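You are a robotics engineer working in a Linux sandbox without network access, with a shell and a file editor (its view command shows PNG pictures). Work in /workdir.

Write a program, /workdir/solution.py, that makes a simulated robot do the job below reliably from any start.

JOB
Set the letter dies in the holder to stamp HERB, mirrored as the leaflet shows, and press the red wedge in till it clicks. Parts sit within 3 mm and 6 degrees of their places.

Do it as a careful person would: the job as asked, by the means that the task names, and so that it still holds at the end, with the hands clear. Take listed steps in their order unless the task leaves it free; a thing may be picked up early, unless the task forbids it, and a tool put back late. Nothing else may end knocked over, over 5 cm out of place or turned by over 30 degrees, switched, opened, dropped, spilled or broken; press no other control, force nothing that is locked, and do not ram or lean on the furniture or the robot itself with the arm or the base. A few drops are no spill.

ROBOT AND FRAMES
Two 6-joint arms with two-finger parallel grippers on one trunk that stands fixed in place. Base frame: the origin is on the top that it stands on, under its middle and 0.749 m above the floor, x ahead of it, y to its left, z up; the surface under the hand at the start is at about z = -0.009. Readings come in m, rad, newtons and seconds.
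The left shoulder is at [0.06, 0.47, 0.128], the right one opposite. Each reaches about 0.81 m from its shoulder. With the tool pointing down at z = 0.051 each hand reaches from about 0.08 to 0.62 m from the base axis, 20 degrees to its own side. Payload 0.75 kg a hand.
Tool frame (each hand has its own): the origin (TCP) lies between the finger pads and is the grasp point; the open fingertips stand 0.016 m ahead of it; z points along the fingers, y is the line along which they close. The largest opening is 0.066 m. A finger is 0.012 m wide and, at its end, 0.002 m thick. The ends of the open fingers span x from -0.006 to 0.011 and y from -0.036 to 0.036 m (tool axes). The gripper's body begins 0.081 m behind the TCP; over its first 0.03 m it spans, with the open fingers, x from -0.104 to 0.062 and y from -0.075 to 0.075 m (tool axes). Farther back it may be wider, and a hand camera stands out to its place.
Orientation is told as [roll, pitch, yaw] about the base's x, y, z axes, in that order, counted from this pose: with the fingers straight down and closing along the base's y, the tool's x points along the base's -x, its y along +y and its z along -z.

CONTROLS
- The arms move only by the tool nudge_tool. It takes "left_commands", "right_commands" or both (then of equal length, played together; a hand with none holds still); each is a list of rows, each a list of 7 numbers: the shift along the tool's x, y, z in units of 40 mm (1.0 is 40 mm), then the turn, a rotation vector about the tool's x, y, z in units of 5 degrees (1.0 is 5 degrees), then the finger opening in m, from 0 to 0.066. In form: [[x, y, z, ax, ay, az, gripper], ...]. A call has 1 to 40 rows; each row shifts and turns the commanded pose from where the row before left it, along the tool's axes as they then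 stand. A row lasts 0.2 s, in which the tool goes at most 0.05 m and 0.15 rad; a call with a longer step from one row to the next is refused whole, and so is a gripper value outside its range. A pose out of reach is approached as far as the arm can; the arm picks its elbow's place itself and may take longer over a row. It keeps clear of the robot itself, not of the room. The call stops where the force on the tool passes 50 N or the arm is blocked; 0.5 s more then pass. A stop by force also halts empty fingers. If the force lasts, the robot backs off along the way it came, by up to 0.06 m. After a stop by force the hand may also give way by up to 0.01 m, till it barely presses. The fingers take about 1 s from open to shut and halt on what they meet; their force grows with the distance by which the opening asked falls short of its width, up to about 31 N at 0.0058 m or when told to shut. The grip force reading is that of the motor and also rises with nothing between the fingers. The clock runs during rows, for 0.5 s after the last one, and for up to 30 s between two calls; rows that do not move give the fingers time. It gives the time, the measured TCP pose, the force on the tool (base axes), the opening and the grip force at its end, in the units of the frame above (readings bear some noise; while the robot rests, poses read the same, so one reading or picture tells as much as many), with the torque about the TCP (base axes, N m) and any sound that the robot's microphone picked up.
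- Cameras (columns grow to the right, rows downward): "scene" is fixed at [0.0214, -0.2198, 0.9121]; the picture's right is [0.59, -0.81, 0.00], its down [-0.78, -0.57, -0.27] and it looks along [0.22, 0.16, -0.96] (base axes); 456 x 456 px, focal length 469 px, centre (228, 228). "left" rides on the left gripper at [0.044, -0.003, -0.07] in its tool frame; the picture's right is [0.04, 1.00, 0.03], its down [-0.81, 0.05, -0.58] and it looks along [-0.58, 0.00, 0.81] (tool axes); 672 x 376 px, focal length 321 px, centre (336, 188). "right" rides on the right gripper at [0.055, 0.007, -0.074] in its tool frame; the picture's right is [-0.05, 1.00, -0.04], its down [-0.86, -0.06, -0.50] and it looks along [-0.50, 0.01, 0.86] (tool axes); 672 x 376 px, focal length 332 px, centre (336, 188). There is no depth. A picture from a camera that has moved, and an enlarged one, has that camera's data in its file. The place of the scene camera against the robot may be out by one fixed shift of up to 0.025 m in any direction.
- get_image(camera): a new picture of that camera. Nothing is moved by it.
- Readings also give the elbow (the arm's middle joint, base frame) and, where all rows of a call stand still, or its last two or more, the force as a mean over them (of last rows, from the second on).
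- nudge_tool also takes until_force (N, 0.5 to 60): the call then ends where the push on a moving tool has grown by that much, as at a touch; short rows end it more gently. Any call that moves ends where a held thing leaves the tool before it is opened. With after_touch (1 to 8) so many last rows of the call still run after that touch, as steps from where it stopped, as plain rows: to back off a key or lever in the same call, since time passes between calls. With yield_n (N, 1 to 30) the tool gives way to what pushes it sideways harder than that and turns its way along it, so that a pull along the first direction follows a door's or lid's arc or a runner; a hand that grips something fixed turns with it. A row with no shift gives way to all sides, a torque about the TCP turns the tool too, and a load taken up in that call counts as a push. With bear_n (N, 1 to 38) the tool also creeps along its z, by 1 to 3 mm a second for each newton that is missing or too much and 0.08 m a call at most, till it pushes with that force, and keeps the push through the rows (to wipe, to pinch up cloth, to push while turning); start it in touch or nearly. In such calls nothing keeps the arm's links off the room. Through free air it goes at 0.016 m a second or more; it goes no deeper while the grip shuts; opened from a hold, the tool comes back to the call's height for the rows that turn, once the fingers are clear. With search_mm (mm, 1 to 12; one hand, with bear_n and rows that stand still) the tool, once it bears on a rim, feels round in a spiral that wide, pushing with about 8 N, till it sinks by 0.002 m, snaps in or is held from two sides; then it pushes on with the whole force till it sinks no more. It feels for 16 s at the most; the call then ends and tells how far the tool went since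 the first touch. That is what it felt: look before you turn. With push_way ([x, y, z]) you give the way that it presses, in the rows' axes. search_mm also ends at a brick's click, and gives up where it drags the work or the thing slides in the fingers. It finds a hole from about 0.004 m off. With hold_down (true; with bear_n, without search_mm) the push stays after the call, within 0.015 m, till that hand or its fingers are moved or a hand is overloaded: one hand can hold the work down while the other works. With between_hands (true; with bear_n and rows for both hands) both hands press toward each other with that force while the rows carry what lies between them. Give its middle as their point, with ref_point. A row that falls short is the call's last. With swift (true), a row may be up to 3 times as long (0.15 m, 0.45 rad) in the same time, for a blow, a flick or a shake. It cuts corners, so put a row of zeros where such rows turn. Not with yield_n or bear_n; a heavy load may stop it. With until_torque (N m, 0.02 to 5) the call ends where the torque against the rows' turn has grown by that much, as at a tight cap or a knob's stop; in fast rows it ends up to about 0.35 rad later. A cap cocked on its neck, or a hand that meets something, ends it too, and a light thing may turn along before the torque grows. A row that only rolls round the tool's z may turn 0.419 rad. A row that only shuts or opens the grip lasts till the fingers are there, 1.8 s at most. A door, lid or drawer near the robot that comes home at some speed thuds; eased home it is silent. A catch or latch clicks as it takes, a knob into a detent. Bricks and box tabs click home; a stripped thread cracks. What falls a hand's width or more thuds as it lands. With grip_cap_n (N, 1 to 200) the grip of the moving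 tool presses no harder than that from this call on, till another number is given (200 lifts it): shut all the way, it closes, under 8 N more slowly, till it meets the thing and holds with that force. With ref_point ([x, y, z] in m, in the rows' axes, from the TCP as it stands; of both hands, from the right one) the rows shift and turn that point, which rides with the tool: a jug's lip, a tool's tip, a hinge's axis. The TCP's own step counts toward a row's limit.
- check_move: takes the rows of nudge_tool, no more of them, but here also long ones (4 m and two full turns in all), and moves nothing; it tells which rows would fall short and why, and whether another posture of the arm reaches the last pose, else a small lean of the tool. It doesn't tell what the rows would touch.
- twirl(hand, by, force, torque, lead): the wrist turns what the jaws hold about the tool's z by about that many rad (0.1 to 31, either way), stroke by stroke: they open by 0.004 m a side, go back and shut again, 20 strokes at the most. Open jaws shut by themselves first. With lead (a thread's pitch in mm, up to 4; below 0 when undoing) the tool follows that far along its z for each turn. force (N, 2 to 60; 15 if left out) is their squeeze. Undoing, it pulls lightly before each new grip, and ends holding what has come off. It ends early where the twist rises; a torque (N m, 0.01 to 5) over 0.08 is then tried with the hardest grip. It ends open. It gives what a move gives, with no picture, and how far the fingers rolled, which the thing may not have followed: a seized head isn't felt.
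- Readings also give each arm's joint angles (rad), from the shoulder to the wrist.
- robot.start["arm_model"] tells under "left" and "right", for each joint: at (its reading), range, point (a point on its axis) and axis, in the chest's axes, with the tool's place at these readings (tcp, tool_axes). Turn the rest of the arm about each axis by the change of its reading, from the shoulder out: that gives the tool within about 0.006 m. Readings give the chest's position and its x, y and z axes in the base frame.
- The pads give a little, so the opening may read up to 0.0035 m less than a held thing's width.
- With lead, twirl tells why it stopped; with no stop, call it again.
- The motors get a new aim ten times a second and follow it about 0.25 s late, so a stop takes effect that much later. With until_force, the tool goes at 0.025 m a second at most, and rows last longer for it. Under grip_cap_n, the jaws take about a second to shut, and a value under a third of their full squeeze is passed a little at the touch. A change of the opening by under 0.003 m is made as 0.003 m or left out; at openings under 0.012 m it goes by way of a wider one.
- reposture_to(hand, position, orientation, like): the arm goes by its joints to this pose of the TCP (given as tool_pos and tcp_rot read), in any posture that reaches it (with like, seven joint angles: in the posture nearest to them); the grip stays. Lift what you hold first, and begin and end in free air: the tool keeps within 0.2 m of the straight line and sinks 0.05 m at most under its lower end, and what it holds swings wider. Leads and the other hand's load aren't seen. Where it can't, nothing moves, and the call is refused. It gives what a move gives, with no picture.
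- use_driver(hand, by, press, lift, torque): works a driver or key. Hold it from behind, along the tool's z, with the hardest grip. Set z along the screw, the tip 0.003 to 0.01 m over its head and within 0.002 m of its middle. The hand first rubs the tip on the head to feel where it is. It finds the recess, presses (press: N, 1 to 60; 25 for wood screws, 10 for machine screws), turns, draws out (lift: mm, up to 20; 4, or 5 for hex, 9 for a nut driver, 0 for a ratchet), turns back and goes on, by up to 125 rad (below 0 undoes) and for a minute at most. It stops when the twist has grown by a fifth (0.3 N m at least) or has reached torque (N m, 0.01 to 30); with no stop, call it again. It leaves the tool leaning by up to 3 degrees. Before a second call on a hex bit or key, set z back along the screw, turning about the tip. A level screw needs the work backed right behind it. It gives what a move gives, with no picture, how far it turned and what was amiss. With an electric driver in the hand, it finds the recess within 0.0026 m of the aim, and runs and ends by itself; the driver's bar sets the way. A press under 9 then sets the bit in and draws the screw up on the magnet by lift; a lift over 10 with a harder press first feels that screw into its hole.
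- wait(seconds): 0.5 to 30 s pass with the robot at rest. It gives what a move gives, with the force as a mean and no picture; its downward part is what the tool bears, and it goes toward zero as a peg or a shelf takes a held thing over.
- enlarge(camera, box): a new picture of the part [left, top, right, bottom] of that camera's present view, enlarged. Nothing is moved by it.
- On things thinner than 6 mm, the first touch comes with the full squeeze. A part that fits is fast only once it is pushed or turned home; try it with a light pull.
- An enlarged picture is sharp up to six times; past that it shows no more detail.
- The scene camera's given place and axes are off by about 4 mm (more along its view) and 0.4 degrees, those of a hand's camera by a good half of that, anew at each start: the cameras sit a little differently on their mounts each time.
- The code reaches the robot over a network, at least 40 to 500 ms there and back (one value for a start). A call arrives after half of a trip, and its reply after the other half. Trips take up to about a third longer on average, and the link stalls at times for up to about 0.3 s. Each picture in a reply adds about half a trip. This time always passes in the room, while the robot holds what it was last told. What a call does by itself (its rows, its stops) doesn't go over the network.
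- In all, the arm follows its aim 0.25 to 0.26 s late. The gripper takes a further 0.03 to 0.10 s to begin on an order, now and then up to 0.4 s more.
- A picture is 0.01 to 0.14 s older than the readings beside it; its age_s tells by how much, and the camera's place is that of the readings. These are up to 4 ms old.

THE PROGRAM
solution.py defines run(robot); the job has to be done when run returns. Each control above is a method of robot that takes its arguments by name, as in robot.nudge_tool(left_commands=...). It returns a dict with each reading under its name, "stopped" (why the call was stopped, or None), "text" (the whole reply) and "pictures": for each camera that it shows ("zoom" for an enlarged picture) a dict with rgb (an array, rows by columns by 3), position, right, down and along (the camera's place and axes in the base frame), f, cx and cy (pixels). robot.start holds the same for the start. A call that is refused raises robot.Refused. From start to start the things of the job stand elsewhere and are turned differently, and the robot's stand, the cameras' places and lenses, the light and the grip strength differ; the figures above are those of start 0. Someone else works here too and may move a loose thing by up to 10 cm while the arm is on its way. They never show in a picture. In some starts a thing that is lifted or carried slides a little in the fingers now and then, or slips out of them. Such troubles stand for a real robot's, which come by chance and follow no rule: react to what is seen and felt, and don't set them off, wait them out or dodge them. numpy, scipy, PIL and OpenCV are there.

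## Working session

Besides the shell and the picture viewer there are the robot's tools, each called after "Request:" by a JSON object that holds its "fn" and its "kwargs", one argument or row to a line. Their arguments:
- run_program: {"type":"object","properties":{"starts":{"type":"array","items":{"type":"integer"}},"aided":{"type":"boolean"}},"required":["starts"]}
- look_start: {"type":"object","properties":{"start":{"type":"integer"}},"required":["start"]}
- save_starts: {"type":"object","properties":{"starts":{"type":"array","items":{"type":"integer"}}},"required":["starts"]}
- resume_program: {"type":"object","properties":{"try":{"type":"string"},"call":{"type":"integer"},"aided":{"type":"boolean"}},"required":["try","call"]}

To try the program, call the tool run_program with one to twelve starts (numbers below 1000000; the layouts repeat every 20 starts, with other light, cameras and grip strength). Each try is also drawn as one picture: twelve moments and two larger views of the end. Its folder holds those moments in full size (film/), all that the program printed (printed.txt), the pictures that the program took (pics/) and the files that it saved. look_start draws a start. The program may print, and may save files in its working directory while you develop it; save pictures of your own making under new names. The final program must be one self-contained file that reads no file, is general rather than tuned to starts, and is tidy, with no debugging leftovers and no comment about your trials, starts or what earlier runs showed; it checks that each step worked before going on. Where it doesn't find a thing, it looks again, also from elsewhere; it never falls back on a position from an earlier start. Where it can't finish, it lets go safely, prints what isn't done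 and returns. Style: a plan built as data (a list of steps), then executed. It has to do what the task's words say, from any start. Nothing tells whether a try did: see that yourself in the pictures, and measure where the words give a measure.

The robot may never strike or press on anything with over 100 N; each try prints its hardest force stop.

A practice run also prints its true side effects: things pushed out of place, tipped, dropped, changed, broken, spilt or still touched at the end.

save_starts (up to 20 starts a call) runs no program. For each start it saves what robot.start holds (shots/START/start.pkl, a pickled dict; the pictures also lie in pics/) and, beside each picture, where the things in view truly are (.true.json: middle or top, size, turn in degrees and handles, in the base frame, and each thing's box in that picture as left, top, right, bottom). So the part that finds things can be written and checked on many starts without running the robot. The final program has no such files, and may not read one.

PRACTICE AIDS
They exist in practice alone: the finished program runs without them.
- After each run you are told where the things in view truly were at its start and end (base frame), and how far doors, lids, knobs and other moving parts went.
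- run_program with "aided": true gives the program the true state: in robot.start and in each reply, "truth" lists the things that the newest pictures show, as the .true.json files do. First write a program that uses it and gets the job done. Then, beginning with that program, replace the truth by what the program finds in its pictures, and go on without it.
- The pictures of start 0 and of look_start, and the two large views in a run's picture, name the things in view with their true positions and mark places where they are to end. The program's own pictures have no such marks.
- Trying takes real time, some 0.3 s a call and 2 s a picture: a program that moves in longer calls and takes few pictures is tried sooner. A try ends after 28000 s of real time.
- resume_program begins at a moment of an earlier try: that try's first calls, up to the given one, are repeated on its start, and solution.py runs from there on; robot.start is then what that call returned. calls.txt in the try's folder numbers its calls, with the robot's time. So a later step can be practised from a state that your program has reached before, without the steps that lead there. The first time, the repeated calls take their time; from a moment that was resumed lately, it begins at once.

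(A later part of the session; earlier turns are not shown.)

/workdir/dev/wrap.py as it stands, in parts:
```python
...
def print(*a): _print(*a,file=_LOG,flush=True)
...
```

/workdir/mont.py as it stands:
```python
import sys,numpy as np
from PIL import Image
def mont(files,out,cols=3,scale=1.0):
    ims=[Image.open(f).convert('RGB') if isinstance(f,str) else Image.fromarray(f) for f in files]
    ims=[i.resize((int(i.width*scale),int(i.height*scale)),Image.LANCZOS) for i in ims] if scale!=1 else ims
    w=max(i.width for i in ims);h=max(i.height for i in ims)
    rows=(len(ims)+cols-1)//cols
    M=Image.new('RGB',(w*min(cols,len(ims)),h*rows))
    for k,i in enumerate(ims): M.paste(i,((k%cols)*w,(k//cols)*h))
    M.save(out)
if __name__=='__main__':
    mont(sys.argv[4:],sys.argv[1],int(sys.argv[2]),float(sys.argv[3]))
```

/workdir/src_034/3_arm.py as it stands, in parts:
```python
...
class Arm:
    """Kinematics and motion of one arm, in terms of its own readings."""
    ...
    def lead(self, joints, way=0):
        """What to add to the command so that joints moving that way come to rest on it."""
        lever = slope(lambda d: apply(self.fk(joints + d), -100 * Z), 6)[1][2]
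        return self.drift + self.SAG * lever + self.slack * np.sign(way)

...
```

```bash
cd /workdir && awk '/>> set_in \[.wedge/{f=1} f' runs/035_start50014/log.txt | grep -vE "fit . (B|R|E|A|S|L) " | cut -c1-190 | head -150
```

```text
>> set_in ['wedge']
297 r travel<set_in 28 F [1.3 0.9 3.9] w18.3  ('wedge',) [ 2.8 -9.1 38.4 -9.6  0.4  1.0]  TRUE mid[ 1.6 -7.5 37.1] 1.0 9
   298 fit r holder 0.85 [-0.1 -0.6  0.6 -0.3  0.1  0.1] 
   298 fit r H 0.91 [-1.3  0.4 -0.1 -0.1 -0.1  0.2] rel[-1.0  0.4  0.0 -0.0 -0.1  0.2] TRUE mid[-1.0 -0.3  0.4] -180.0 0
299 r settle<set_in 4 F [-1.8 -2.1  1.1] w18.3  ('wedge',) [ 3.1 -4.0 32.0 -9.0  0.2 -0.1]  TRUE mid[ 2.8 -3.6 31.1] 0.0 9
300 r settle<set_in 5 F [1.8 0.2 3.8] w18.3  ('wedge',) [ 3.3 -4.3 14.8 -8.9  0.1  0.3]  TRUE mid[ 2.8 -3.6 14.1] 0.0 9
   301 fit r holder 0.81 [ 0.9 -0.0  0.0 -0.2  0.0 -0.1] 
302 r settle<set_in 4 F [-0.5 -1.7 -3.4] w18.3  ('wedge',) [-1.1 -4.5 14.4 -8.6 -0.0  0.5]  TRUE mid[-0.8 -3.7 14.1] 1.0 9
303 r settle<set_in 3 F [ 0.9  0.4 -4.4] w18.3  ('wedge',) [ 0.8 -1.7 14.5 -8.3 -0.7 -0.4]  TRUE mid[ 0.8 -1.2 14.1] 0.0 9
304 r feel<set_in 4 F [-4.7 -3.3  1.2] w18.3  ('wedge',) [-0.7 -1.5 15.9 -8.5 -0.2 -0.6]  TRUE mid[-0.0 -0.6 15.1] 0.0 9
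305 r feel<set_in 4 F [-6.6 -5.5  1.6] w18.3  ('wedge',) [-1.0 -0.9  9.3 -8.5 -0.1 -0.3]  TRUE mid[-0.9 -0.1  8.1] 0.0 9
306 r feel<set_in 3 F [-1.1 -3.2  0.9] w18.3  ('wedge',) [-1.4  0.3  9.5 -8.3  0.0 -0.5]  TRUE mid[-1.2  1.3  9.1] 0.0 8
307 r feel<set_in 4 F [-6.9 -8.6  4.1] w18.3  ('wedge',) [-0.9  0.1  4.2 -8.4 -0.1 -0.3]  TRUE mid[-0.3  0.7  3.1] 0.0 9
308 r feel<set_in 10 F [ 6.6  4.1 -0.8] w18.3  ('wedge',) [-0.8  0.7  2.6  0.0  0.7 -0.0]  TRUE mid[-0.3  0.7  2.1] 0.0 1
   309 fit r holder 0.78 [-0.3  0.6 -0.5  0.0 -0.0 -0.0] 
310 r bear<let_go 2 F [-5.0 -3.1 -1.3] w18.3  ('wedge',) [-0.8 -0.0  3.5 -0.1  0.8  0.1]  TRUE mid[-0.9 -0.1  2.1] 0.0 1
311 r grip<let_go 4 F [-2.6 -1.7 -1.6] w31.2  ('wedge',) [-0.5 -0.2  3.2 -0.1  0.7  0.2]  TRUE mid[0.5 0.2 2.1] 1.0 0
312 r set_in<insert 10 F [-0.6  0.0 -5.2] w31.2   [ 316.1 -121.4   59.0] 
   313 fit r holder 0.82 [-0.1 -0.1  0.4 -0.2  0.0  0.3] 
   313 fit r wedge 0.89 [ 1.4  0.1  2.4  0.0  0.1 -0.4] rel[ 1.0  0.0  2.0 -0.0  0.1 -0.4] TRUE mid[0.5 0.2 2.0] 1.0 0
   313 fit r H 0.89 [-0.7 -0.2 -0.4  0.0 -0.1 -0.1] rel[-1.2  0.2 -0.0 -0.0 -0.1  0.1] TRUE mid[-1.0 -0.3  0.4] -180.0 0
FORCED LOSS H
!! TROUBLE in set_in H is not where it should be
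!! TROUBLE in insert H is not where it should be
Trouble: H is not where it should be
>> recover []
314 r bear<let_go 4 F [ 7.0  3.9 -0.8] w31.2   [ 316.9 -121.9   59.1] 
315 r grip<let_go 4 F [ 5.4  4.0 -1.2] w44.2   [ 316.3 -121.6   59.1] 
316 l bear<let_go 2 F [-3.6 -1.6 -4.6] w65.1   [280.4 476.0 219.6] 
317 l grip<let_go 4 F [-2.1 -1.6 -4.8] w65.1   [280.4 476.0 219.6] 
318 r travel<park 34 F [ 2.3 -0.3 -1.3] w44.2   [ 272.1 -469.9  205.6] 
>> insert ['H']
   319 fit s holder 0.66 [-0.3  0.5  0.1 -0.1 -0.0 -0.1] 
   320 fit s holder 0.79 [-0.4  0.6 -0.7  0.0  0.0 -0.0] 
  SEAT? 320 scene H 0.94 163
   320 fit s H 0.94 [-0.7  0.6 -0.5  0.0 -0.1 -0.0] rel[-0.6  0.2 -0.0 -0.0 -0.1 -0.0]
>> scan []
>> insert ['wedge']
>> press ['wedge']
321 r travel<press 19 F [1.7 1.6 3.5] w66.0   [ 298.2 -103.8   64.2]  TRUE mid[0.5 0.2 2.1] 1.0 0
   322 fit r holder 0.88 [ 0.3  0.9 -0.9  0.2 -0.1  0.1] 
   322 fit r wedge 0.95 [ 0.3 -0.6  3.4  0.0 -0.1  0.7] rel[ 0.3 -0.4  2.7  0.0 -0.0  0.7] TRUE mid[0.5 0.2 2.1] 1.0 0
   322 fit r H 0.91 [-0.8  0.3 -0.3 -0.1 -0.1 -0.2] rel[-0.7  0.2 -0.0 -0.0 -0.0 -0.2] TRUE mid[-1.0 -0.3  0.4] -180.0 0
FORCED LOSS wedge
!! TROUBLE in press wedge is not where it should be
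Trouble: wedge is not where it should be
>> recover []
323 r travel<park 20 F [-0.3  0.6 -4.2] w66.0   [ 271.4 -468.6  200.4] 
>> insert ['wedge']
   324 fit s holder 0.68 [ 0.0  0.0  0.1 -0.0 -0.0 -0.0] 
   325 fit s holder 0.82 [-0.0  0.2 -0.5  0.0  0.1  0.1] 
  SEAT? 325 scene wedge 0.91 93
   325 fit s wedge 0.91 [ 0.5 -0.7  2.7  0.1  0.0  0.7] rel[0.3 0.3 1.2 0.0 0.0 0.7]
>> scan []
>> press ['wedge']
326 r travel<press 19 F [1.5 1.2 3.5] w66.0   [295.0 -98.4  64.9]  TRUE mid[0.5 0.2 2.1] 1.0 0
   327 fit r holder 0.89 [-0.0 -0.0 -0.1  0.3 -0.1  0.0] 
   327 fit r H 0.90 [-0.1  0.0 -0.3 -0.0  0.1  0.2] rel[-0.7  0.2 -0.0 -0.1 -0.0  0.0] TRUE mid[-1.0 -0.3  0.4] -180.0 0
   327 fit r wedge 0.94 [ 0.2 -0.7  3.3  0.0 -0.1  0.5] rel[ 0.2 -0.6  2.8  0.0 -0.0  0.6] TRUE mid[0.5 0.2 2.1] 1.0 0
   327 fit r wedge 0.94 [-0.0 -0.4  0.8 -0.0 -0.0  0.1] rel[ 0.1 -0.9  3.5 -0.0 -0.0  0.6] TRUE mid[0.5 0.2 2.1] 1.0 0
328 r grip<press 4 F [0.2 0.0 1.4] w3.3   [295.1 -98.4  64.7]  TRUE mid[0.5 0.2 2.1] 1.0 0
329 r settle<press 6 F [-0.2  1.4  2.6] w3.3   [ 295.7 -100.2   42.1]  TRUE mid[0.5 0.2 2.1] 1.0 0
330 r settle<press 4 F [-0.1  2.2 -0.1] w3.3   [296.3 -99.3  42.1]  TRUE mid[0.5 0.2 2.1] 1.0 0
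331 r settle<press 3 F [ 0.5  2.2 -0.3] w3.3   [297.4 -98.3  42.0]  TRUE mid[0.5 0.2 2.1] 1.0 0
332 r settle<press 3 F [-1.3 -2.1 -1.3] w3.3   [ 298.0 -100.4   42.0]  TRUE mid[0.5 0.2 2.1] 1.0 0
333 r settle<press 3 F [ 2.7  1.3 -0.2] w3.3   [298.0 -99.2  42.1]  TRUE mid[0.5 0.2 2.1] 1.0 0
334 r settle<press 3 F [-0.5  0.7 -1.1] w3.3   [298.7 -99.7  42.1]  TRUE mid[0.5 0.2 2.1] 1.0 0
335 r settle<press 4 F [ 0.7  1.1 -0.9] w3.3   [297.2 -99.5  42.0]  TRUE mid[0.5 0.2 2.1] 1.0 0
336 r settle<press 3 F [-2.2 -2.2 -0.4] w3.3   [ 298.7 -100.4   42.1]  TRUE mid[0.5 0.2 2.1] 1.0 0
337 r settle<press 4 F [-3.4 -5.6 -0.1] w3.3   [297.0 -99.8  42.1]  TRUE mid[0.5 0.2 2.1] 1.0 0
338 r press<perform 4 F [-2.9 -3.5  1.1] w3.3   [296.5 -98.4  37.7]  TRUE mid[0.5 0.2 2.1] 1.0 0
339 r bear<press 3 F [-1.2 -1.5  1.1] w3.3   [294.3 -97.1  37.0]  TRUE mid[0.5 0.2 2.1] 1.0 0
340 r bear<press 4 F [2.5 1.8 9.8] w3.3   [293.9 -97.0  36.4]  TRUE mid[-0.4  0.7  2.1] 1.0 1
341 r bear<press 4 F [-0.6 -1.2 14.6] w3.3   [293.9 -97.1  36.5]  TRUE mid[-0.4  0.7  1.1] 1.0 2
342 r bear<press 4 F [ 0.5  0.9 20.5] w2.9   [293.8 -97.1  36.0]  TRUE mid[-0.9 -0.1  1.1] 1.0 3
343 r bear<press 4 F [-1.0 -1.4 25.2] w2.6   [293.7 -97.1  35.9]  TRUE mid[-0.9 -0.1  1.1] 1.0 4
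344 r bear<press 3 F [-0.5  0.2 28.9] w2.2   [293.6 -97.1  35.9]  TRUE mid[-0.9 -0.1  1.1] 1.0 5
345 r bear<press 3 F [-1.8 -2.6 32.4] w2.2   [293.5 -97.0  35.9]  TRUE mid[-0.9 -0.1  1.1] 1.0 5
346 r bear<press 3 F [-1.8 -3.1 38.3] w2.2   [293.5 -97.0  35.9]  TRUE mid[-0.9 -0.1  1.1] 1.0 5
347 r bear<press 19 F [ 0.6  0.5 -0.2] w3.3   [293.7 -97.2  36.4]  TRUE mid[-0.0 -0.6  2.1] 1.0 2
348 r press<perform 9 F [-0.3 -0.8 -5.0] w3.3   [292.6 -95.7  65.4]  TRUE mid[0.5 0.2 2.1] 1.0 0
349 r grip<press 4 F [0.3 0.8 1.3] w66.0   [292.6 -96.1  65.4]  TRUE mid[0.5 0.2 2.1] 1.0 0
!! TROUBLE in press the wedge didn't click
Trouble: the wedge didn't click
>> recover []
350 r travel<park 21 F [-1.9 -0.5 -4.6] w66.0   [ 274.3 -468.5  202.7] 
>> press ['wedge']
351 r travel<press 19 F [ 0.2 -1.5  2.3] w66.0   [291.8 -95.5  65.0]  TRUE mid[0.5 0.2 2.1] 1.0 0
   352 fit r holder 0.89 [-0.1  0.2 -0.2  0.3 -0.0 -0.0] 
   352 fit r H 0.92 [-0.3  0.4 -0.3 -0.1  0.2 -0.1] rel[-0.9  0.4 -0.1 -0.1  0.1 -0.1] TRUE mid[-1.9  0.2  0.4] -180.0 0
   352 fit r wedge 0.92 [ 0.1 -0.4  0.7 -0.0 -0.0 -0.6] rel[ 0.2 -1.2  4.2 -0.0 -0.0  0.1] TRUE mid[0.5 0.2 2.1] 1.0 0
   352 fit r wedge 0.91 [ 0.0 -0.2  0.4 -0.1 -0.0 -0.2] rel[ 0.2 -1.4  4.5 -0.1 -0.0 -0.1] TRUE mid[0.5 0.2 2.1] 1.0 0
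353 r grip<press 4 F [-1.3 -1.7  1.2] w4.4   [291.7 -96.1  64.5]  TRUE mid[0.5 0.2 2.1] 1.0 0
354 r settle<press 6 F [0.6 1.3 3.1] w4.4   [295.9 -98.8  46.3]  TRUE mid[0.5 0.2 2.1] 1.0 0
355 r settle<press 3 F [-2.2 -2.6  1.4] w4.4   [296.1 -98.5  45.6]  TRUE mid[0.5 0.2 2.1] 1.0 0
356 r settle<press 3 F [-4.5 -6.2  0.4] w4.4   [295.4 -99.5  40.2]  TRUE mid[0.5 0.2 2.1] 1.0 0
357 r settle<press 4 F [ 2.4  6.2 -2.2] w4.4   [298.2 -98.2  43.7]  TRUE mid[0.5 0.2 2.1] 1.0 0
358 r settle<press 5 F [-2.3 -5.2 -0.1] w4.4   [294.7 -98.1  42.1]  TRUE mid[0.5 0.2 2.1] 1.0 0
359 r settle<press 3 F [ 0.7  1.7 -2.1] w4.4   [ 298.4 -100.5   41.7]  TRUE mid[0.5 0.2 2.1] 1.0 0
360 r settle<press 4 F [ 0.6 -0.1 -1.2] w4.4   [295.2 -98.4  41.8]  TRUE mid[0.5 0.2 2.1] 1.0 0
361 r settle<press 3 F [ 0.0  0.7 -1.6] w4.4   [ 298.9 -100.7   41.7]  TRUE mid[0.5 0.2 2.1] 1.0 0
362 r press<perform 4 F [-1.0 -0.9  3.1] w4.4   [296.0 -96.9  39.3]  TRUE mid[0.5 0.2 2.1] 1.0 0
363 r bear<press 3 F [ 0.0 -0.2  2.9] w4.4   [292.8 -96.1  38.5]  TRUE mid[0.5 0.2 2.1] 1.0 0
364 r bear<press 4 F [-1.6 -5.8  9.2] w4.4   [292.8 -96.0  38.6]  TRUE mid[0.5 0.2 2.1] 1.0 0
365 r bear<press 4 F [ 0.2 -2.0 15.0] w4.2   [292.4 -95.9  38.5]  TRUE mid[0.5 0.2 2.1] 1.0 0
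366 r bear<press 4 F [-1.2 -3.2 20.1] w4.2   [292.6 -96.0  38.7]  TRUE mid[0.5 0.2 2.1] 1.0 0
367 r bear<press 4 F [-2.5 -4.4 25.9] w4.2   [292.6 -95.9  38.6]  TRUE mid[0.5 0.2 2.1] 1.0 0
368 r bear<press 3 F [-1.2 -3.7 29.7] w4.2   [292.6 -96.0  38.8]  TRUE mid[0.5 0.2 2.1] 1.0 0
369 r bear<press 3 F [-1.2 -3.3 35.5] w4.2   [292.7 -96.0  38.8]  TRUE mid[0.5 0.2 2.1] 1.0 0
370 r bear<press 3 F [-2.1 -6.5 38.8] w4.2   [292.7 -96.0  38.8]  TRUE mid[0.5 0.2 2.1] 1.0 0
371 r bear<press 19 F [-1.7 -3.4 -1.7] w4.4   [291.8 -94.8  39.0]  TRUE mid[0.5 0.2 2.1] 1.0 0
372 r press<perform 9 F [ 0.5 -0.3 -4.0] w4.4   [289.4 -90.2  70.6]  TRUE mid[0.5 0.2 2.1] 1.0 0
373 r grip<press 4 F [-0.2  0.2  0.3] w66.0   [289.2 -90.6  70.6]  TRUE mid[0.5 0.2 2.1] 1.0 0
!! TROUBLE in press the wedge didn't click
Trouble: the wedge didn't click
>> recover []
374 r travel<park 21 F [ 0.8 -0.2 -3.1] w66.0   [ 274.6 -468.8  201.1] 
>> press ['wedge']
375 r travel<press 20 F [ 0.7 -0.7  2.3] w66.0   [289.2 -94.6  64.5]  TRUE mid[0.5 0.2 2.1] 1.0 0
   376 fit r holder 0.89 [ 0.3  0.1 -0.3  0.0 -0.1  0.0] 
   376 fit r H 0.90 [-0.1  0.2 -0.1 -0.1  0.0  0.1] rel[-1.0  0.5 -0.1 -0.1  0.1  0.0] TRUE mid[-1.4  1.1  0.3] -180.0 0
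   376 fit r wedge 0.88 [ 0.0  0.1 -0.3 -0.1 -0.1 -0.4] rel[ 0.2 -1.3  4.3 -0.1 -0.1 -0.4] TRUE mid[0.5 0.2 2.1] 1.0 0
   376 fit r wedge 0.91 [ 0.0  0.0 -0.1 -0.0 -0.1 -0.1] rel[ 0.2 -1.2  4.1 -0.1 -0.1 -0.5] TRUE mid[0.5 0.2 2.1] 1.0 0
377 r grip<press 4 F [-0.7  0.4  2.0] w3.1   [288.8 -94.9  63.9]  TRUE mid[0.5 0.2 2.1] 1.0 0
378 r settle<press 7 F [0.4 1.0 3.5] w3.1   [ 299.2 -100.9   45.5]  TRUE mid[0.5 0.2 2.1] 1.0 0
379 r settle<press 4 F [-2.9 -4.8  1.1] w3.1   [297.0 -99.1  41.4]  TRUE mid[0.5 0.2 2.1] 1.0 0
380 r settle<press 4 F [ 0.3  1.3 -0.8] w3.1   [300.0 -99.8  40.7]  TRUE mid[0.5 0.2 2.1] 1.0 0
381 r press<perform 4 F [-3.6 -6.2  1.5] w3.3   [296.1 -98.8  37.0]  TRUE mid[-0.4  0.7  2.1] 1.0 1
382 r bear<press 3 F [-1.1 -3.0  2.9] w3.3   [295.0 -98.3  36.9]  TRUE mid[-0.9 -0.1  2.1] 1.0 3
383 r bear<press 4 F [-0.4 -3.2 10.2] w3.3   [295.3 -98.5  36.8]  TRUE mid[-0.9 -0.1  2.1] 1.0 2
384 r bear<press 4 F [-0.9 -4.7 14.4] w3.3   [295.2 -98.7  36.5]  TRUE mid[-0.9 -0.1  1.1] 1.0 2
385 r bear<press 4 F [ 3.8  2.8 21.6] w3.3   [294.8 -98.1  36.3]  TRUE mid[-0.9 -0.1  1.1] 1.0 4
386 r bear<press 4 F [ 0.3 -0.5 26.0] w3.3   [294.8 -98.2  36.1]  TRUE mid[-0.9 -0.1  1.1] 1.0 6
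387 r bear<press 3 F [ 0.5 -1.1 29.6] w3.3   [294.8 -98.2  36.1]  TRUE mid[-0.9 -0.1  1.1] 1.0 6
388 r bear<press 3 F [-1.2 -2.6 33.5] w3.3   [294.8 -98.2  36.2]  TRUE mid[-0.9 -0.1  1.1] 1.0 5
389 r bear<press 3 F [-0.5 -2.7 38.3] w3.3   [294.7 -98.4  36.2]  TRUE mid[-0.9 -0.1  1.1] 1.0 6
390 r bear<press 19 F [-0.2 -1.4  2.0] w3.5   [294.7 -97.6  36.6]  TRUE mid[-0.9 -0.1  2.1] 1.0 4
391 r press<perform 9 F [ 0.0 -0.8 -5.8] w3.1   [293.2 -96.0  67.6]  TRUE mid[0.5 0.2 2.1] 0.0 0
392 r grip<press 4 F [-0.4 -0.4  0.4] w66.0   [292.9 -96.2  67.7]  TRUE mid[0.5 0.2 2.1] 0.0 0
!! TROUBLE in press the wedge didn't click
Trouble: the wedge didn't click
>> recover []
393 r travel<park 20 F [ 1.4  0.0 -2.2] w66.0   [ 276.2 -467.1  202.8] 
>> press ['wedge']
394 r travel<press 19 F [-0.4  1.0  2.6] w66.0   [296.2 -99.3  62.7]  TRUE mid[0.5 0.2 2.1] 0.0 0
   395 fit r holder 0.90 [ 0.2  0.0 -0.0  0.3 -0.1 -0.0] 
   395 fit r H 0.89 [-0.1  0.0  0.0 -0.0  0.0 -0.2] rel[-1.1  0.5 -0.1 -0.1  0.1 -0.1] TRUE mid[-1.9  0.2  0.3] -180.0 0
   395 fit r wedge 0.94 [ 0.2 -0.0  0.0 -0.0 -0.0 -0.0] rel[ 0.3 -1.2  4.1 -0.1 -0.2 -0.5] TRUE mid[0.5 0.2 2.0] 0.0 0
   395 fit r wedge 0.94 [ 0.1 -0.0  0.1 -0.1 -0.1 -0.1] rel[ 0.3 -1.2  4.1 -0.1 -0.2 -0.6] TRUE mid[0.5 0.2 2.0] 0.0 0
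396 r grip<press 4 F [1.5 3.3 3.1] w3.7   [296.4 -98.9  61.1]  TRUE mid[0.5 0.2 2.0] 0.0 0
```

```bash
cd /workdir && cat > dev/lag.py <<'EOF'
import sys;exec(open('/workdir/dev/lib.py').read())
np.set_printoptions(precision=0,floatmode='fixed')
L=pickle.load(open(glob.glob('/workdir/runs/'+sys.argv[1])[0]+'/data.pkl','rb'))
class R: start=L['start']
side=sys.argv[2];a=Arm(R,side,[])
for n,s,who,q0,cmd,q,F in L['moves']:
    if s==side and int(sys.argv[3])<=n<=int(sys.argv[4]) and (len(sys.argv)<6 or who[0]==sys.argv[5]):
        print(n,who[0][:6],'lag-sag',(cmd[-1]-q-a.lead(q))*1000,'moved',(q-q0)*1000,'q',np.array2string(q,precision=2))
EOF
python dev/lag.py 035_start50014 right 0 531 travel; python dev/lag.py 035_start50014 right 326 363
```

```text
1 travel lag-sag [-3. -1.  8. -0. -2. -0.] moved [-397. -461.  635.    0. -213. -398.] q [ 0.00 -0.47  2.04  0.00  1.56  0.00]
14 travel lag-sag [ 4.  8. -9. -2.  2.  6.] moved [1039.  590. -336.    3. -297.   -7.] q [ 1.04  0.12  1.70  0.00  1.26 -0.01]
16 travel lag-sag [ 2.  1.  0. -3.  5. 10.] moved [ 116.  281. -278.  -73.  105. 1695.] q [ 1.16  0.40  1.42 -0.07  1.37  1.69]
18 travel lag-sag [-6.  1. -8.  3.  2. -7.] moved [-1154.  -875.   629.    54.   239. -1683.] q [ 0.01 -0.47  2.05 -0.02  1.61  0.01]
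24 travel lag-sag [ 3. 13.  8. -2. -3. -3.] moved [1295.  805. -377.  273. -336. 1177.] q [1.30 0.33 1.67 0.26 1.27 1.18]
33 travel lag-sag [-305.  139. -144.   25.  -56.  586.] moved [-55. -56. -87. -14. 131. 137.] q [1.27 0.29 1.64 0.26 1.34 1.31]
37 travel lag-sag [-11. -11. -17.   2.  11. -11.] moved [-1271.  -758.   419.  -280.   268. -1298.] q [ 0.00 -0.46  2.06 -0.02  1.60  0.01]
41 travel lag-sag [-7. 16. -5. -4.  1.  1.] moved [ 1156.   505.    78.   470.  -792. -1208.] q [ 1.16  0.04  2.14  0.45  0.81 -1.19]
44 travel lag-sag [ -4.  11.  -3. -13.   8.  11.] moved [ 248.  264. -419. -448.  361. 2630.] q [ 1.41  0.31  1.72 -0.00  1.17  1.44]
57 travel lag-sag [ -7.  11.  -8. -13.   7.   5.] moved [    1.  -157.   197.     2.   -41. -1089.] q [ 1.40  0.17  1.94 -0.01  1.07  0.35]
64 travel lag-sag [-15. -13.  -5.   4.  -2. -14.] moved [-1398.  -650.   115.   -19.   541.  -332.] q [-0.00 -0.47  2.04 -0.03  1.62  0.02]
83 travel lag-sag [-18.  26.  -3. -16.  -0.  17.] moved [1313.  766. -378.   21. -403.  761.] q [ 1.31  0.30  1.66 -0.01  1.21  0.78]
96 travel lag-sag [-15.  -1.   2. -10.   0.  -3.] moved [ -174.    48.  -187.   -68.    53. -1758.] q [ 1.13  0.40  1.50 -0.07  1.20 -0.95]
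116 travel lag-sag [-11.   1.   1. -14.   0.  21.] moved [-282. -506.  808.  -67. -549. 1325.] q [ 0.86 -0.05  2.19 -0.12  0.80  0.35]
123 travel lag-sag [-24. -10. -18.   5.   6.  -6.] moved [-861. -431. -143.   87.  817. -332.] q [-0.00 -0.48  2.05 -0.03  1.62  0.01]
128 travel lag-sag [-16.   9.   7. -13.  -8.   3.] moved [  951.   493.    20.    19.  -515. -2789.] q [ 0.95  0.02  2.07 -0.01  1.10 -2.77]
139 travel lag-sag [-21.   6.  -2. -15.  10.  10.] moved [ 154.  293. -534.  -61.  157. 4908.] q [ 1.09  0.35  1.58 -0.07  1.17  2.12]
164 travel lag-sag [-12.  -7.  -8.  -0.  -1.   6.] moved [-1087.  -888.   564.   -11.   338. -2084.] q [-0.01 -0.48  2.04 -0.03  1.63  0.00]
165 travel lag-sag [ -5.   5. -19.  -7.  11.  11.] moved [ 991.  107. -103.    9.  -71.  -54.] q [ 0.98 -0.37  1.93 -0.02  1.56 -0.05]
168 travel lag-sag [-13.  -1. -18.  -3.   8.  12.] moved [-991. -110.  110.   -4.   61.   51.] q [-0.01 -0.48  2.04 -0.02  1.62 -0.00]
189 travel lag-sag [-21.  14.   2.  -7.   6.   4.] moved [1363. 1017. -730.  -52.  -35. -192.] q [ 1.35  0.54  1.31 -0.08  1.58 -0.20]
201 travel lag-sag [-19.   2.  10.  -9.   4.   6.] moved [-426. -142.  131.  334. -213. 2016.] q [0.91 0.39 1.54 0.28 1.28 1.82]
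222 travel lag-sag [-11.  -6. -23.  -1.  15.   4.] moved [ -883.  -787.   374.  -368.   485. -1709.] q [-0.01 -0.48  2.06 -0.03  1.61  0.01]
223 travel lag-sag [-16.  -3. -16.  -9.  13.   1.] moved [1002.  117. -123.   10.  -57.  -47.] q [ 0.99 -0.36  1.93 -0.02  1.55 -0.03]
226 travel lag-sag [-22.   7.  13.  -9.   8.   9.] moved [ 356.  996. -816.    2. -126. 1525.] q [ 1.34  0.63  1.12 -0.02  1.42  1.49]
236 travel lag-sag [-15.  -0.   9. -11.   6.  11.] moved [-355. -239.  321.   38.   14.  492.] q [0.98 0.43 1.47 0.03 1.39 1.97]
259 travel lag-sag [-21.  -6. -10.  -1.   7.  -3.] moved [-1017.  -853.   513.   -19.   340. -2006.] q [-0.01 -0.48  2.05 -0.03  1.61  0.02]
262 travel lag-sag [-17.  -2.   9. -13.  11.  11.] moved [ 893.  408.  237. -499. -766. 1414.] q [ 0.88 -0.07  2.29 -0.53  0.85  1.43]
265 travel lag-sag [-15.  -4.   7. -11.  13.  11.] moved [ -132.   199.  -261.   192.   202. -2855.] q [ 0.75  0.13  2.03 -0.33  1.05 -1.42]
276 travel lag-sag [-25.   6.   3. -10.  13.  11.] moved [ 673.  229. -400.  173.  377.  771.] q [ 1.39  0.38  1.64 -0.18  1.37 -0.64]
284 travel lag-sag [-27.   1.   9.  -3.   8.  -9.] moved [  369.  -288.   719. -1010.  -528.  -344.] q [ 1.77  0.14  2.31 -1.19  0.87 -0.97]
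297 travel lag-sag [-19.  -1.   3.  -3.   1.   6.] moved [-1037.   225.  -549.  2095.   499.  -872.] q [ 0.63  0.40  1.73  0.81  1.31 -1.83]
318 travel lag-sag [-33.  -3. -13.  -2.  12.  -5.] moved [-580. -835.  218. -885.  433. 2053.] q [-0.01 -0.48  2.05 -0.02  1.62  0.02]
321 travel lag-sag [-27.  13. -12.  -5.  20.   3.] moved [ 985.  834. -459.    3. -372.  398.] q [ 0.98  0.35  1.59 -0.02  1.24  0.42]
323 travel lag-sag [-54. -11. -25.  13.  18. -30.] moved [-964. -826.  471.  -22.  363. -376.] q [ 0.02 -0.48  2.06 -0.04  1.61  0.04]
326 travel lag-sag [-40.   6.   1.  -4.  14.   4.] moved [ 977.  834. -486.   19. -361.  372.] q [ 0.99  0.36  1.58 -0.02  1.25  0.42]
350 travel lag-sag [-46. -16. -16.   7.  14. -13.] moved [-999. -841.  494.    4.  337. -398.] q [ 0.01 -0.47  2.05 -0.03  1.61  0.02]
351 travel lag-sag [-35.  -7.  10.  -7.   6.  13.] moved [ 993.  836. -486.   15. -349.  381.] q [ 1.00  0.37  1.57 -0.02  1.26  0.41]
374 travel lag-sag [-40. -17. -14.  -0.  13.  -1.] moved [-1007.  -834.   511.   -16.   326.  -395.] q [ 0.00 -0.47  2.05 -0.03  1.60  0.02]
375 travel lag-sag [-53.  -1.   7.  -8.  10.   6.] moved [1006.  829. -481.    9. -353.  400.] q [ 1.01  0.36  1.57 -0.02  1.25  0.42]
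393 travel lag-sag [-44. -18.  -2.  -5.   9.  -4.] moved [-1000.  -839.   504.    10.   314.  -393.] q [ 0.01 -0.46  2.05 -0.02  1.60  0.02]
394 travel lag-sag [-52.  -1.  10.  -9.   6.  16.] moved [ 982.  831. -474.    6. -353.  388.] q [ 0.99  0.37  1.57 -0.02  1.25  0.41]
412 travel lag-sag [-44. -20. -10.  -2.  15.   3.] moved [-1009.  -817.   472.     8.   340.  -402.] q [ 0.01 -0.46  2.05 -0.02  1.61  0.02]
413 travel lag-sag [-48.  -4.  10.  -8.  13.  20.] moved [ 997.  831. -482.    7. -354.  391.] q [ 1.00  0.37  1.56 -0.02  1.25  0.41]
437 travel lag-sag [-45. -15. -18.   1.  23.   1.] moved [-1007.  -845.   515.    -2.   319.  -406.] q [ 0.01 -0.47  2.06 -0.03  1.59  0.02]
438 travel lag-sag [-52.  10.  13.  -9.  -2.  22.] moved [ 979.  822. -494.   11. -331.  387.] q [ 0.99  0.35  1.57 -0.02  1.26  0.41]
446 travel lag-sag [-59. -29.   7.   1.   7.  -6.] moved [-988. -850.  436.  -12.  406. -389.] q [ 0.02 -0.45  2.04 -0.03  1.61  0.03]
449 travel lag-sag [-51.  10.   5.  -9.   4.  30.] moved [ 984.  808. -460.   12. -354.  370.] q [ 1.01  0.35  1.58 -0.02  1.25  0.40]
457 travel lag-sag [-51. -22.   4.   5.   1.   7.] moved [-994. -855.  427.  -15.  438. -400.] q [ 0.02 -0.46  2.04 -0.03  1.61  0.02]
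458 travel lag-sag [-42.   4. -16. -13.   3.  24.] moved [988.  93. -93.  19. -61. -66.] q [ 1.00 -0.37  1.95 -0.01  1.55 -0.05]
461 travel lag-sag [-53. -25.   5.  -7.   6.  13.] moved [-987.  -91.   92.   -7.   58.   59.] q [ 0.02 -0.46  2.04 -0.02  1.61  0.01]
466 travel lag-sag [-41.   2.   1. -12.   1.  24.] moved [1014.  570. -626.    7.  -12.  -31.] q [ 1.03  0.11  1.41 -0.01  1.60 -0.02]
469 travel lag-sag [-48. -20.  10. -11.   5.   9.] moved [-1019.  -575.   622.    -2.    12.    35.] q [ 0.01 -0.46  2.04 -0.01  1.61  0.01]
474 travel lag-sag [-44.   3.   4. -10.  -3.  19.] moved [1252.  320. -315.   16.  -59. -326.] q [ 1.26 -0.14  1.72  0.00  1.55 -0.31]
477 travel lag-sag [-47. -18.   3.  -8.   2.  12.] moved [-1254.  -323.   321.   -18.    62.   322.] q [ 0.01 -0.47  2.04 -0.02  1.61  0.01]
482 travel lag-sag [-52.  16.   7. -13.   6.  26.] moved [1001.  815. -468.    7. -359.  397.] q [ 1.01  0.35  1.57 -0.01  1.25  0.41]
490 travel lag-sag [-64. -32.   6.   1.   8. -12.] moved [-988. -846.  445.  -12.  403. -391.] q [ 0.03 -0.45  2.04 -0.03  1.61  0.04]
495 travel lag-sag [-48.  -2. -13. -15.   7.  24.] moved [1011.  567. -612.   18.  -16.  -54.] q [ 1.04  0.12  1.43 -0.01  1.59 -0.02]
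498 travel lag-sag [-53. -32.  13.  -6.   0.  12.] moved [-1021.  -567.   605.    -9.    23.    29.] q [ 0.02 -0.45  2.03 -0.02  1.62  0.01]
503 travel lag-sag [-39.   6.  -3. -15.  -3.  27.] moved [1242.  305. -303.   26.  -64. -331.] q [ 1.26 -0.15  1.73  0.01  1.55 -0.32]
506 travel lag-sag [-42. -28.   5.  -5.   7.  25.] moved [-1253.  -309.   311.   -26.    57.   318.] q [ 0.00 -0.46  2.04 -0.02  1.61 -0.00]
511 travel lag-sag [-60.   5.  12. -12.   3.  22.] moved [1014.  816. -472.    9. -351.  413.] q [ 1.02  0.36  1.57 -0.01  1.26  0.41]
529 travel lag-sag [-40. -14.  15. -17.  -4.  22.] moved [  57. -144.  131.    9.  -72. -391.] q [ 1.07  0.23  1.68 -0.02  1.22  0.03]
531 travel lag-sag [-49. -34.   0.  -4.  11.   6.] moved [-1063.  -678.   370.    -9.   374.    -7.] q [ 0.01 -0.45  2.05 -0.03  1.60  0.02]
326 travel lag-sag [-40.   6.   1.  -4.  14.   4.] moved [ 977.  834. -486.   19. -361.  372.] q [ 0.99  0.36  1.58 -0.02  1.25  0.42]
328 grip lag-sag [-39.  -3.   1.  -4.  14.   4.] moved [0. 0. 0. 0. 0. 0.] q [ 0.99  0.36  1.58 -0.02  1.25  0.42]
329 settle lag-sag [-42.  -8.   9.  -5.   6.   6.] moved [ -3.  35.  26.  -0. -47.   0.] q [ 0.99  0.39  1.60 -0.02  1.20  0.42]
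330 settle lag-sag [-43. -18.  -0.  -3.   6.   5.] moved [ 0. -0. -0.  0. -5.  0.] q [ 0.99  0.39  1.60 -0.02  1.19  0.42]
331 settle lag-sag [-44. -18.  -0.  -1.  11.   3.] moved [-1.  0.  0. -0. -7.  0.] q [ 0.99  0.39  1.60 -0.02  1.19  0.42]
332 settle lag-sag [-38. -18.  -0.  -6.   7.   2.] moved [-7.  0. -0.  7.  7.  0.] q [ 0.98  0.39  1.60 -0.01  1.19  0.42]
333 settle lag-sag [-30. -17.  -0.  -9.   9.  14.] moved [ 5. -0.  0. -7. -5. -2.] q [ 0.99  0.39  1.60 -0.02  1.19  0.41]
334 settle lag-sag [-42. -18.   0.  -1.  10.  12.] moved [-1.  0. -0. -2.  1.  0.] q [ 0.99  0.39  1.60 -0.02  1.19  0.41]
335 settle lag-sag [-30. -18.  -1.  -8.   8.  12.] moved [ 5. -0.  0. -5.  2. 11.] q [ 0.99  0.39  1.60 -0.03  1.19  0.43]
336 settle lag-sag [-41. -18.  -0.  -2.   6.  -2.] moved [-7.  0. -0.  7. -0. -2.] q [ 0.98  0.39  1.60 -0.02  1.19  0.42]
337 settle lag-sag [-29. -18.  -0. -12.   4.   4.] moved [ 4.  0. -0.  0.  2. -3.] q [ 0.99  0.39  1.60 -0.02  1.19  0.42]
338 press lag-sag [-33.  -6.  -1. -12.   6.  17.] moved [  8.  10.   1. -12.  -9.   1.] q [ 1.00  0.40  1.60 -0.03  1.18  0.42]
339 bear lag-sag [-31.  -8.   7.  -8.   5.   2.] moved [ 6.  2. -0.  0.  0.  4.] q [ 1.00  0.41  1.60 -0.03  1.19  0.43]
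340 bear lag-sag [-32.   3.  11.  -6.   8.   4.] moved [ 2. -0.  2. -2. -3. -2.] q [ 1.00  0.41  1.61 -0.03  1.18  0.42]
341 bear lag-sag [-32.  14.  18.  -6.   7.   2.] moved [ 0.  0. -0. -0.  1.  2.] q [ 1.00  0.41  1.61 -0.03  1.18  0.43]
342 bear lag-sag [-33.  24.  25.  -6.   7.   4.] moved [ 0.  1. -0.  0.  0. -2.] q [ 1.00  0.41  1.61 -0.03  1.18  0.42]
343 bear lag-sag [-33.  35.  32.  -6.   7.   4.] moved [0. 0. 0. 0. 0. 0.] q [ 1.00  0.41  1.61 -0.03  1.18  0.42]
344 bear lag-sag [-33.  44.  37.  -6.   7.   4.] moved [0. 0. 0. 0. 0. 0.] q [ 1.00  0.41  1.61 -0.03  1.18  0.42]
345 bear lag-sag [-33.  53.  43.  -6.   7.   4.] moved [ 0. -0.  0. -0.  0.  0.] q [ 1.00  0.41  1.61 -0.03  1.18  0.42]
346 bear lag-sag [-33.  61.  47.  -6.   7.   4.] moved [0. 0. 0. 0. 0. 0.] q [ 1.00  0.41  1.61 -0.03  1.18  0.42]
347 bear lag-sag [-33. -21.   0.  -6.   3.   6.] moved [-1.  0. -2.  0.  4. -2.] q [ 1.00  0.41  1.60 -0.03  1.19  0.42]
348 press lag-sag [-29. -29. -10.  -6.  11.   2.] moved [  4. -37. -45.  -0.  80.   0.] q [ 1.01  0.37  1.56 -0.03  1.27  0.42]
349 grip lag-sag [-30. -29. -10.  -5.   9.   2.] moved [ 0. -0. -0. -2.  2.  0.] q [ 1.01  0.37  1.56 -0.04  1.27  0.42]
350 travel lag-sag [-46. -16. -16.   7.  14. -13.] moved [-999. -841.  494.    4.  337. -398.] q [ 0.01 -0.47  2.05 -0.03  1.61  0.02]
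351 travel lag-sag [-35.  -7.  10.  -7.   6.  13.] moved [ 993.  836. -486.   15. -349.  381.] q [ 1.00  0.37  1.57 -0.02  1.26  0.41]
353 grip lag-sag [-35.  -7.   8.  -7.   7.  13.] moved [-0. -0.  2. -0. -2.  0.] q [ 1.00  0.37  1.57 -0.02  1.26  0.41]
354 settle lag-sag [-47.   0.   7.  -7.   6.  12.] moved [-12.  18.  36.   0. -61.   7.] q [ 0.99  0.38  1.61 -0.02  1.19  0.41]
355 settle lag-sag [-48.   3.  -2.  -8.   5.  14.] moved [-0.  2. -0. -0. -2.  0.] q [ 0.99  0.39  1.61 -0.02  1.19  0.41]
356 settle lag-sag [-49.  -4.  -2.  -8.   4.   9.] moved [ 0. 12.  0.  0.  0.  7.] q [ 0.99  0.40  1.61 -0.02  1.19  0.42]
357 settle lag-sag [-46. -21.  -2. -10.  11.   7.] moved [-4. -8.  0.  2. -9. -4.] q [ 0.99  0.39  1.61 -0.01  1.18  0.41]
358 settle lag-sag [-36.  -2.  -2. -14.   9.  18.] moved [11.  4. -0. -9.  7.  4.] q [ 1.00  0.39  1.61 -0.02  1.19  0.42]
359 settle lag-sag [-47. -13.  -2.  -4.   8.   8.] moved [-10.   1.  -0.   0.  -0.   0.] q [ 0.99  0.39  1.61 -0.02  1.19  0.42]
360 settle lag-sag [-37. -12.  -2.  -7.   8.  11.] moved [12. -1.  1. -7. -1. 10.] q [ 1.00  0.39  1.61 -0.03  1.19  0.43]
361 settle lag-sag [-42. -13.  -1. -11.   7.  10.] moved [-18.   0.  -0.  18.  -0. -15.] q [ 0.98  0.39  1.61 -0.01  1.19  0.41]
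362 press lag-sag [-35.   2.  -1. -14.  12.  16.] moved [10.  6. -0.  0. -9.  0.] q [ 0.99  0.40  1.61 -0.01  1.18  0.41]
363 bear lag-sag [-33.  -3.   4.  -8.   5.  11.] moved [ 8.  1.  1. -2.  3.  0.] q [ 1.00  0.40  1.61 -0.01  1.18  0.41]
```

```bash
cd /workdir && cat > dev/lagstat.py <<'EOF'
import sys,os;exec(open('/workdir/dev/lib.py').read())
np.set_printoptions(precision=0,floatmode='fixed')
tot=[]
for pat in sys.argv[1:]:
  for d in sorted(glob.glob('/workdir/runs/'+pat+'_*')):
    if not os.path.exists(d+'/data.pkl'): continue
    L=pickle.load(open(d+'/data.pkl','rb'))
    class R: start=L['start']
    out=[]
    for side in('right','left'):
        a=Arm(R,side,[])
        lag=np.array([(cmd[-1]-q-a.lead(q,np.where(abs(q-q0)>.002,q-q0,0)))*1000 for n,s,who,q0,cmd,q,F in L['moves'] if s==side and who[0]=='settle']).reshape(-1,6)
        if len(lag)>4:
            m=np.array([np.median(lag[i:i+5],0) for i in range(len(lag)-4)]);out.append(f'{side[0]}{abs(m).max(0)}')
    t=open(d+'/log.txt').read()
    ns=sum(m[2][0]=='settle' for m in L['moves'])
    print(d.split('/')[-1],'stops',t.count('Trouble: the right arm stopped'),t.count('Trouble: the left arm stopped'),'picks',t.count('>> pick'),'settles',ns,*out);del L
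EOF
python dev/lagstat.py 029 030 031 032 033 035
```

```text
029_start110 stops 0 0 picks 7 settles 38 r[ 2.  6. 12.  9.  8.  6.]
029_start111 stops 0 1 picks 8 settles 54 r[11.  9. 12. 10.  9. 10.] l[ 1.  7.  5.  8.  2. 10.]
029_start119 stops 1 0 picks 8 settles 46 r[ 3.  6. 17.  7. 13.  7.] l[2. 9. 4. 6. 6. 4.]
029_start122 stops 0 0 picks 9 settles 40 r[ 2. 19.  8.  6.  8. 10.]
029_start123 stops 0 0 picks 6 settles 38 r[ 3.  5.  5. 11.  7.  6.] l[2. 2. 3. 4. 7. 4.]
029_start124 stops 4 0 picks 13 settles 75 r[18.  9. 12. 23. 13.  9.] l[12.  4.  7. 20.  2. 14.]
029_start125 stops 0 0 picks 6 settles 35 r[ 2.  5. 20. 13. 15.  7.] l[0. 4. 2. 1. 1. 4.]
029_start126 stops 0 0 picks 6 settles 39 r[2. 3. 5. 6. 6. 5.] l[ 2.  6.  4.  7. 12.  7.]
029_start127 stops 0 0 picks 7 settles 47 r[ 9.  6. 16.  6.  4.  9.] l[0. 2. 1. 1. 7. 1.]
029_start128 stops 0 0 picks 6 settles 40 r[ 4. 13.  9.  8. 10.  7.]
029_start129 stops 0 0 picks 6 settles 32 r[4. 6. 7. 6. 2. 4.] l[4. 3. 9. 2. 5. 2.]
029_start130 stops 0 0 picks 6 settles 34 r[ 2.  5.  5. 11.  9.  8.]
030_start119 stops 0 1 picks 9 settles 60 r[ 5.  8. 21. 28. 18.  7.] l[ 6. 13. 10. 10. 10. 13.]
030_start131 stops 0 0 picks 6 settles 41 r[ 3.  4.  3. 18.  4. 22.] l[4. 8. 7. 4. 4. 4.]
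030_start132 stops 0 0 picks 5 settles 37 r[ 3.  6. 11.  3.  8.  8.]
030_start133 stops 0 0 picks 6 settles 37 r[4. 4. 6. 4. 4. 7.] l[1. 4. 5. 2. 1. 2.]
030_start134 stops 0 0 picks 8 settles 43 r[6. 8. 4. 5. 5. 5.] l[4. 2. 6. 4. 2. 6.]
030_start135 stops 0 0 picks 8 settles 46 r[ 3.  8. 20.  5.  9.  8.] l[0. 2. 1. 2. 2. 4.]
030_start136 stops 0 0 picks 8 settles 45 r[ 6. 14. 11. 22. 14. 33.] l[2. 0. 1. 2. 2. 1.]
030_start137 stops 0 0 picks 6 settles 33 r[4. 5. 5. 4. 1. 7.] l[2. 4. 4. 1. 7. 5.]
030_start138 stops 0 1 picks 10 settles 49 r[ 6.  4. 10. 15. 12.  6.] l[ 3. 11. 13.  5.  5.  7.]
030_start139 stops 0 0 picks 6 settles 38 r[1. 4. 3. 3. 5. 4.] l[ 2. 18. 21.  2.  4.  4.]
030_start140 stops 1 0 picks 8 settles 54 r[ 2. 10. 10.  5. 10.  6.] l[ 2.  0. 10. 23.  2. 19.]
030_start141 stops 0 0 picks 8 settles 41 r[2. 7. 5. 5. 9. 6.] l[1. 5. 6. 2. 4. 7.]
031_start2142 stops 1 0 picks 10 settles 36 r[ 5.  8.  7.  7.  6. 11.]
031_start2143 stops 1 2 picks 10 settles 73 r[35.  6. 29. 35.  8. 32.] l[14.  9. 10.  5.  8.  9.]
031_start2144 stops 0 0 picks 9 settles 52 r[ 7. 11. 10.  4.  7.  6.] l[ 5.  6. 10.  5.  8.  5.]
031_start2145 stops 0 0 picks 7 settles 50 r[ 5. 15. 37. 18. 26. 34.] l[0. 5. 5. 2. 9. 2.]
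031_start2147 stops 0 0 picks 8 settles 49 r[ 4.  5.  5. 23.  7. 22.] l[ 2. 13. 21.  3. 11.  2.]
031_start2148 stops 1 0 picks 8 settles 52 r[7. 7. 8. 7. 5. 5.] l[14. 12.  5.  9.  6.  6.]
031_start2149 stops 0 0 picks 5 settles 33 r[ 3.  9. 23. 12.  6. 31.] l[ 2.  4. 11.  2.  5.  3.]
031_start2150 stops 1 0 picks 10 settles 43 r[4. 5. 7. 5. 4. 5.] l[1. 0. 6. 1. 4. 0.]
031_start2151 stops 0 0 picks 7 settles 40 r[4. 4. 6. 9. 7. 8.] l[ 1.  7.  5.  8.  2. 14.]
031_start2152 stops 0 0 picks 7 settles 33 r[2. 7. 6. 7. 6. 5.] l[3. 2. 3. 6. 1. 5.]
031_start2153 stops 0 0 picks 7 settles 39 r[ 9.  8. 14.  4.  6.  6.] l[0. 4. 5. 2. 0. 4.]
032_start2146 stops 0 3 picks 11 settles 52 r[ 4.  5.  3.  9.  9. 14.] l[ 5.  9. 10.  7. 15.  8.]
033_start14 stops 0 0 picks 20 settles 85 r[15. 19. 19. 38. 18. 26.]
033_start15 stops 1 0 picks 21 settles 56 r[ 4.  7.  5. 11.  7.  9.] l[0. 6. 3. 3. 1. 5.]
033_start16 stops 4 1 picks 26 settles 119 r[25. 24. 18. 28. 17. 39.] l[22.  5. 13. 28. 15. 11.]
033_start17 stops 0 0 picks 13 settles 71 r[ 3.  3. 10. 11.  4. 14.] l[19.  8. 26. 12. 12. 19.]
033_start18 stops 0 0 picks 14 settles 71 r[ 7.  7.  9.  9. 12.  9.] l[ 3. 10. 16.  4.  8.  7.]
033_start2142 stops 1 1 picks 19 settles 92 r[10. 14. 13. 13. 21. 24.] l[ 7.  9.  9. 19.  8. 17.]
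035_start104679 stops 0 1 picks 9 settles 64 r[13. 11.  9. 16. 10. 18.] l[ 4.  6. 11.  3.  6. 10.]
035_start11020 stops 1 0 picks 8 settles 51 r[30. 30. 44. 45. 10. 28.]
035_start127881 stops 0 0 picks 7 settles 50 r[ 7.  9. 10. 22.  9. 23.] l[0. 5. 4. 2. 3. 2.]
035_start50014 stops 1 0 picks 11 settles 119 r[55. 19. 13. 18. 14. 23.] l[5. 7. 8. 2. 9. 4.]
```

```bash
cd /workdir && grep -c "def reconcile" runs/02[3-9]_*/solution.py | awk -F'[/_:]' '{print $2,$NF}' | sort | uniq -c; python dev/lagstat.py 026 027 028 | head -40; python dev/lag.py 031_start2145 right 0 531 travel
```

```text
      4 023 0
      3 024 0
     10 025 0
      1 026 0
      1 027 0
     12 028 0
     12 029 1
026_start100 stops 0 0 picks 9 settles 49 r[ 3. 11.  6. 12.  8. 15.]
027_start9 stops 0 0 picks 0 settles 0
028_start110 stops 0 0 picks 0 settles 0
028_start111 stops 3 1 picks 20 settles 69 r[ 6. 19. 10. 23. 10. 18.] l[ 8.  7. 35. 38. 19. 15.]
028_start112 stops 1 0 picks 8 settles 42 r[ 4. 12.  7. 19.  9. 15.]
028_start113 stops 0 0 picks 6 settles 36 r[ 4.  8. 11.  4.  8.  8.] l[0. 6. 6. 4. 1. 5.]
028_start114 stops 0 0 picks 8 settles 39 r[4. 6. 7. 7. 4. 8.] l[1. 4. 1. 6. 5. 4.]
028_start115 stops 0 0 picks 6 settles 39 r[ 5.  4.  3. 18. 12. 18.] l[0. 6. 3. 1. 6. 4.]
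028_start116 stops 0 0 picks 6 settles 44 r[ 3.  6. 16. 17. 12. 21.]
028_start117 stops 0 0 picks 9 settles 37 r[3. 5. 4. 2. 6. 3.] l[2. 7. 6. 3. 5. 4.]
028_start118 stops 0 0 picks 6 settles 36 r[ 1.  7. 17.  5.  6.  7.] l[1. 6. 5. 5. 3. 2.]
028_start119 stops 0 1 picks 11 settles 65 r[ 5.  4.  9. 17.  8. 11.] l[ 3.  8. 12.  5. 10.  7.]
028_start120 stops 0 0 picks 7 settles 47 r[4. 6. 5. 6. 4. 6.]
028_start121 stops 0 0 picks 6 settles 48 r[3. 7. 6. 9. 6. 5.] l[1. 5. 4. 3. 4. 2.]
1 travel lag-sag [ 0. -3.  4.  2. -2.  3.] moved [-648. -352.  535.   -2. -213. -649.] q [-0.00 -0.47  2.04 -0.00  1.56 -0.00]
15 travel lag-sag [ -3.   6.   2.   1. -10.  -5.] moved [1264.  904. -829.  -24. -176.  226.] q [ 1.26  0.43  1.21 -0.03  1.39  0.22]
17 travel lag-sag [ 1. -9.  9.  2. -0.  2.] moved [ -50.  177. -180.  174.  -75. 2020.] q [1.21 0.61 1.03 0.15 1.31 2.24]
19 travel lag-sag [-10.  -9. -11.  -3.   4.  -7.] moved [-1200. -1077.  1023.  -179.   211. -2220.] q [ 0.01 -0.47  2.05 -0.03  1.52  0.02]
52 travel lag-sag [ 2. 11.  6.  2.  2. -5.] moved [  750.   642.  -154.   295.  -534. -1493.] q [ 0.76  0.18  1.90  0.26  0.99 -1.47]
62 travel lag-sag [ 2.  9. 10. -1. -4.  1.] moved [ 438.  357. -704. -194.  115.  691.] q [ 1.23  0.57  1.22  0.09  1.05 -0.80]
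81 travel lag-sag [-4. 10. 12. -3. -2.  1.] moved [ -79. -345.  573. -219.  -21. 1035.] q [ 1.12  0.26  1.74 -0.03  1.10  0.19]
92 travel lag-sag [ 2. 18. -6.  0. 13.  1.] moved [ 167.  365. -729.  -98.  290. 2300.] q [ 1.28  0.66  1.05 -0.13  1.32  2.48]
112 travel lag-sag [-2. 11.  4. -3. 10. -2.] moved [  198.  -599.  1008.     0.  -406. -2728.] q [ 1.46  0.14  1.92 -0.04  1.04 -0.29]
119 travel lag-sag [ -1.  -5. -20.  -4.   8.  10.] moved [-1425.  -609.   136.     7.   479.   309.] q [ 0.03 -0.47  2.05 -0.04  1.53  0.02]
122 travel lag-sag [-3.  6. 19.  1. -4. -5.] moved [1456.  595.  -96.   91. -756. -311.] q [ 1.49  0.13  1.96  0.05  0.77 -0.29]
132 travel lag-sag [ -1.  20. -28.   2.  26.  -1.] moved [-364.  391. -759.  180.  522. -594.] q [ 1.13  0.58  1.21  0.24  1.23 -0.89]
155 travel lag-sag [ 0.  6. -8.  6. 13. -8.] moved [-381. -491.  862. -203. -656.  893.] q [ 0.77  0.03  2.18 -0.02  0.45 -0.00]
158 travel lag-sag [  3.   8. -16.   5.  29.   3.] moved [   21.   392.  -628.   -23.   695. -1180.] q [ 0.79  0.42  1.55 -0.04  1.14 -1.18]
169 travel lag-sag [ -5.  15. -19.   4.  17.   2.] moved [ 197.  223. -423.   -7.  224.  608.] q [ 0.99  0.66  1.15 -0.04  1.30 -0.59]
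176 travel lag-sag [-2.  5. -4. -9.  8. 22.] moved [ -293.  -305.   783.  1183.  -675. -1204.] q [ 0.69  0.36  1.93  1.14  0.63 -1.80]
188 travel lag-sag [  7.  -3.  -4. -11.  15.  15.] moved [ 235.  -75.   -9.  -35.   30. 2998.] q [0.99 0.34 1.83 1.03 0.62 1.32]
206 travel lag-sag [ -7.   4. -25.  15.  15. -15.] moved [ -864.  -865.   238. -1070.   745. -1316.] q [ 0.03 -0.48  2.05 -0.07  1.52  0.06]
```

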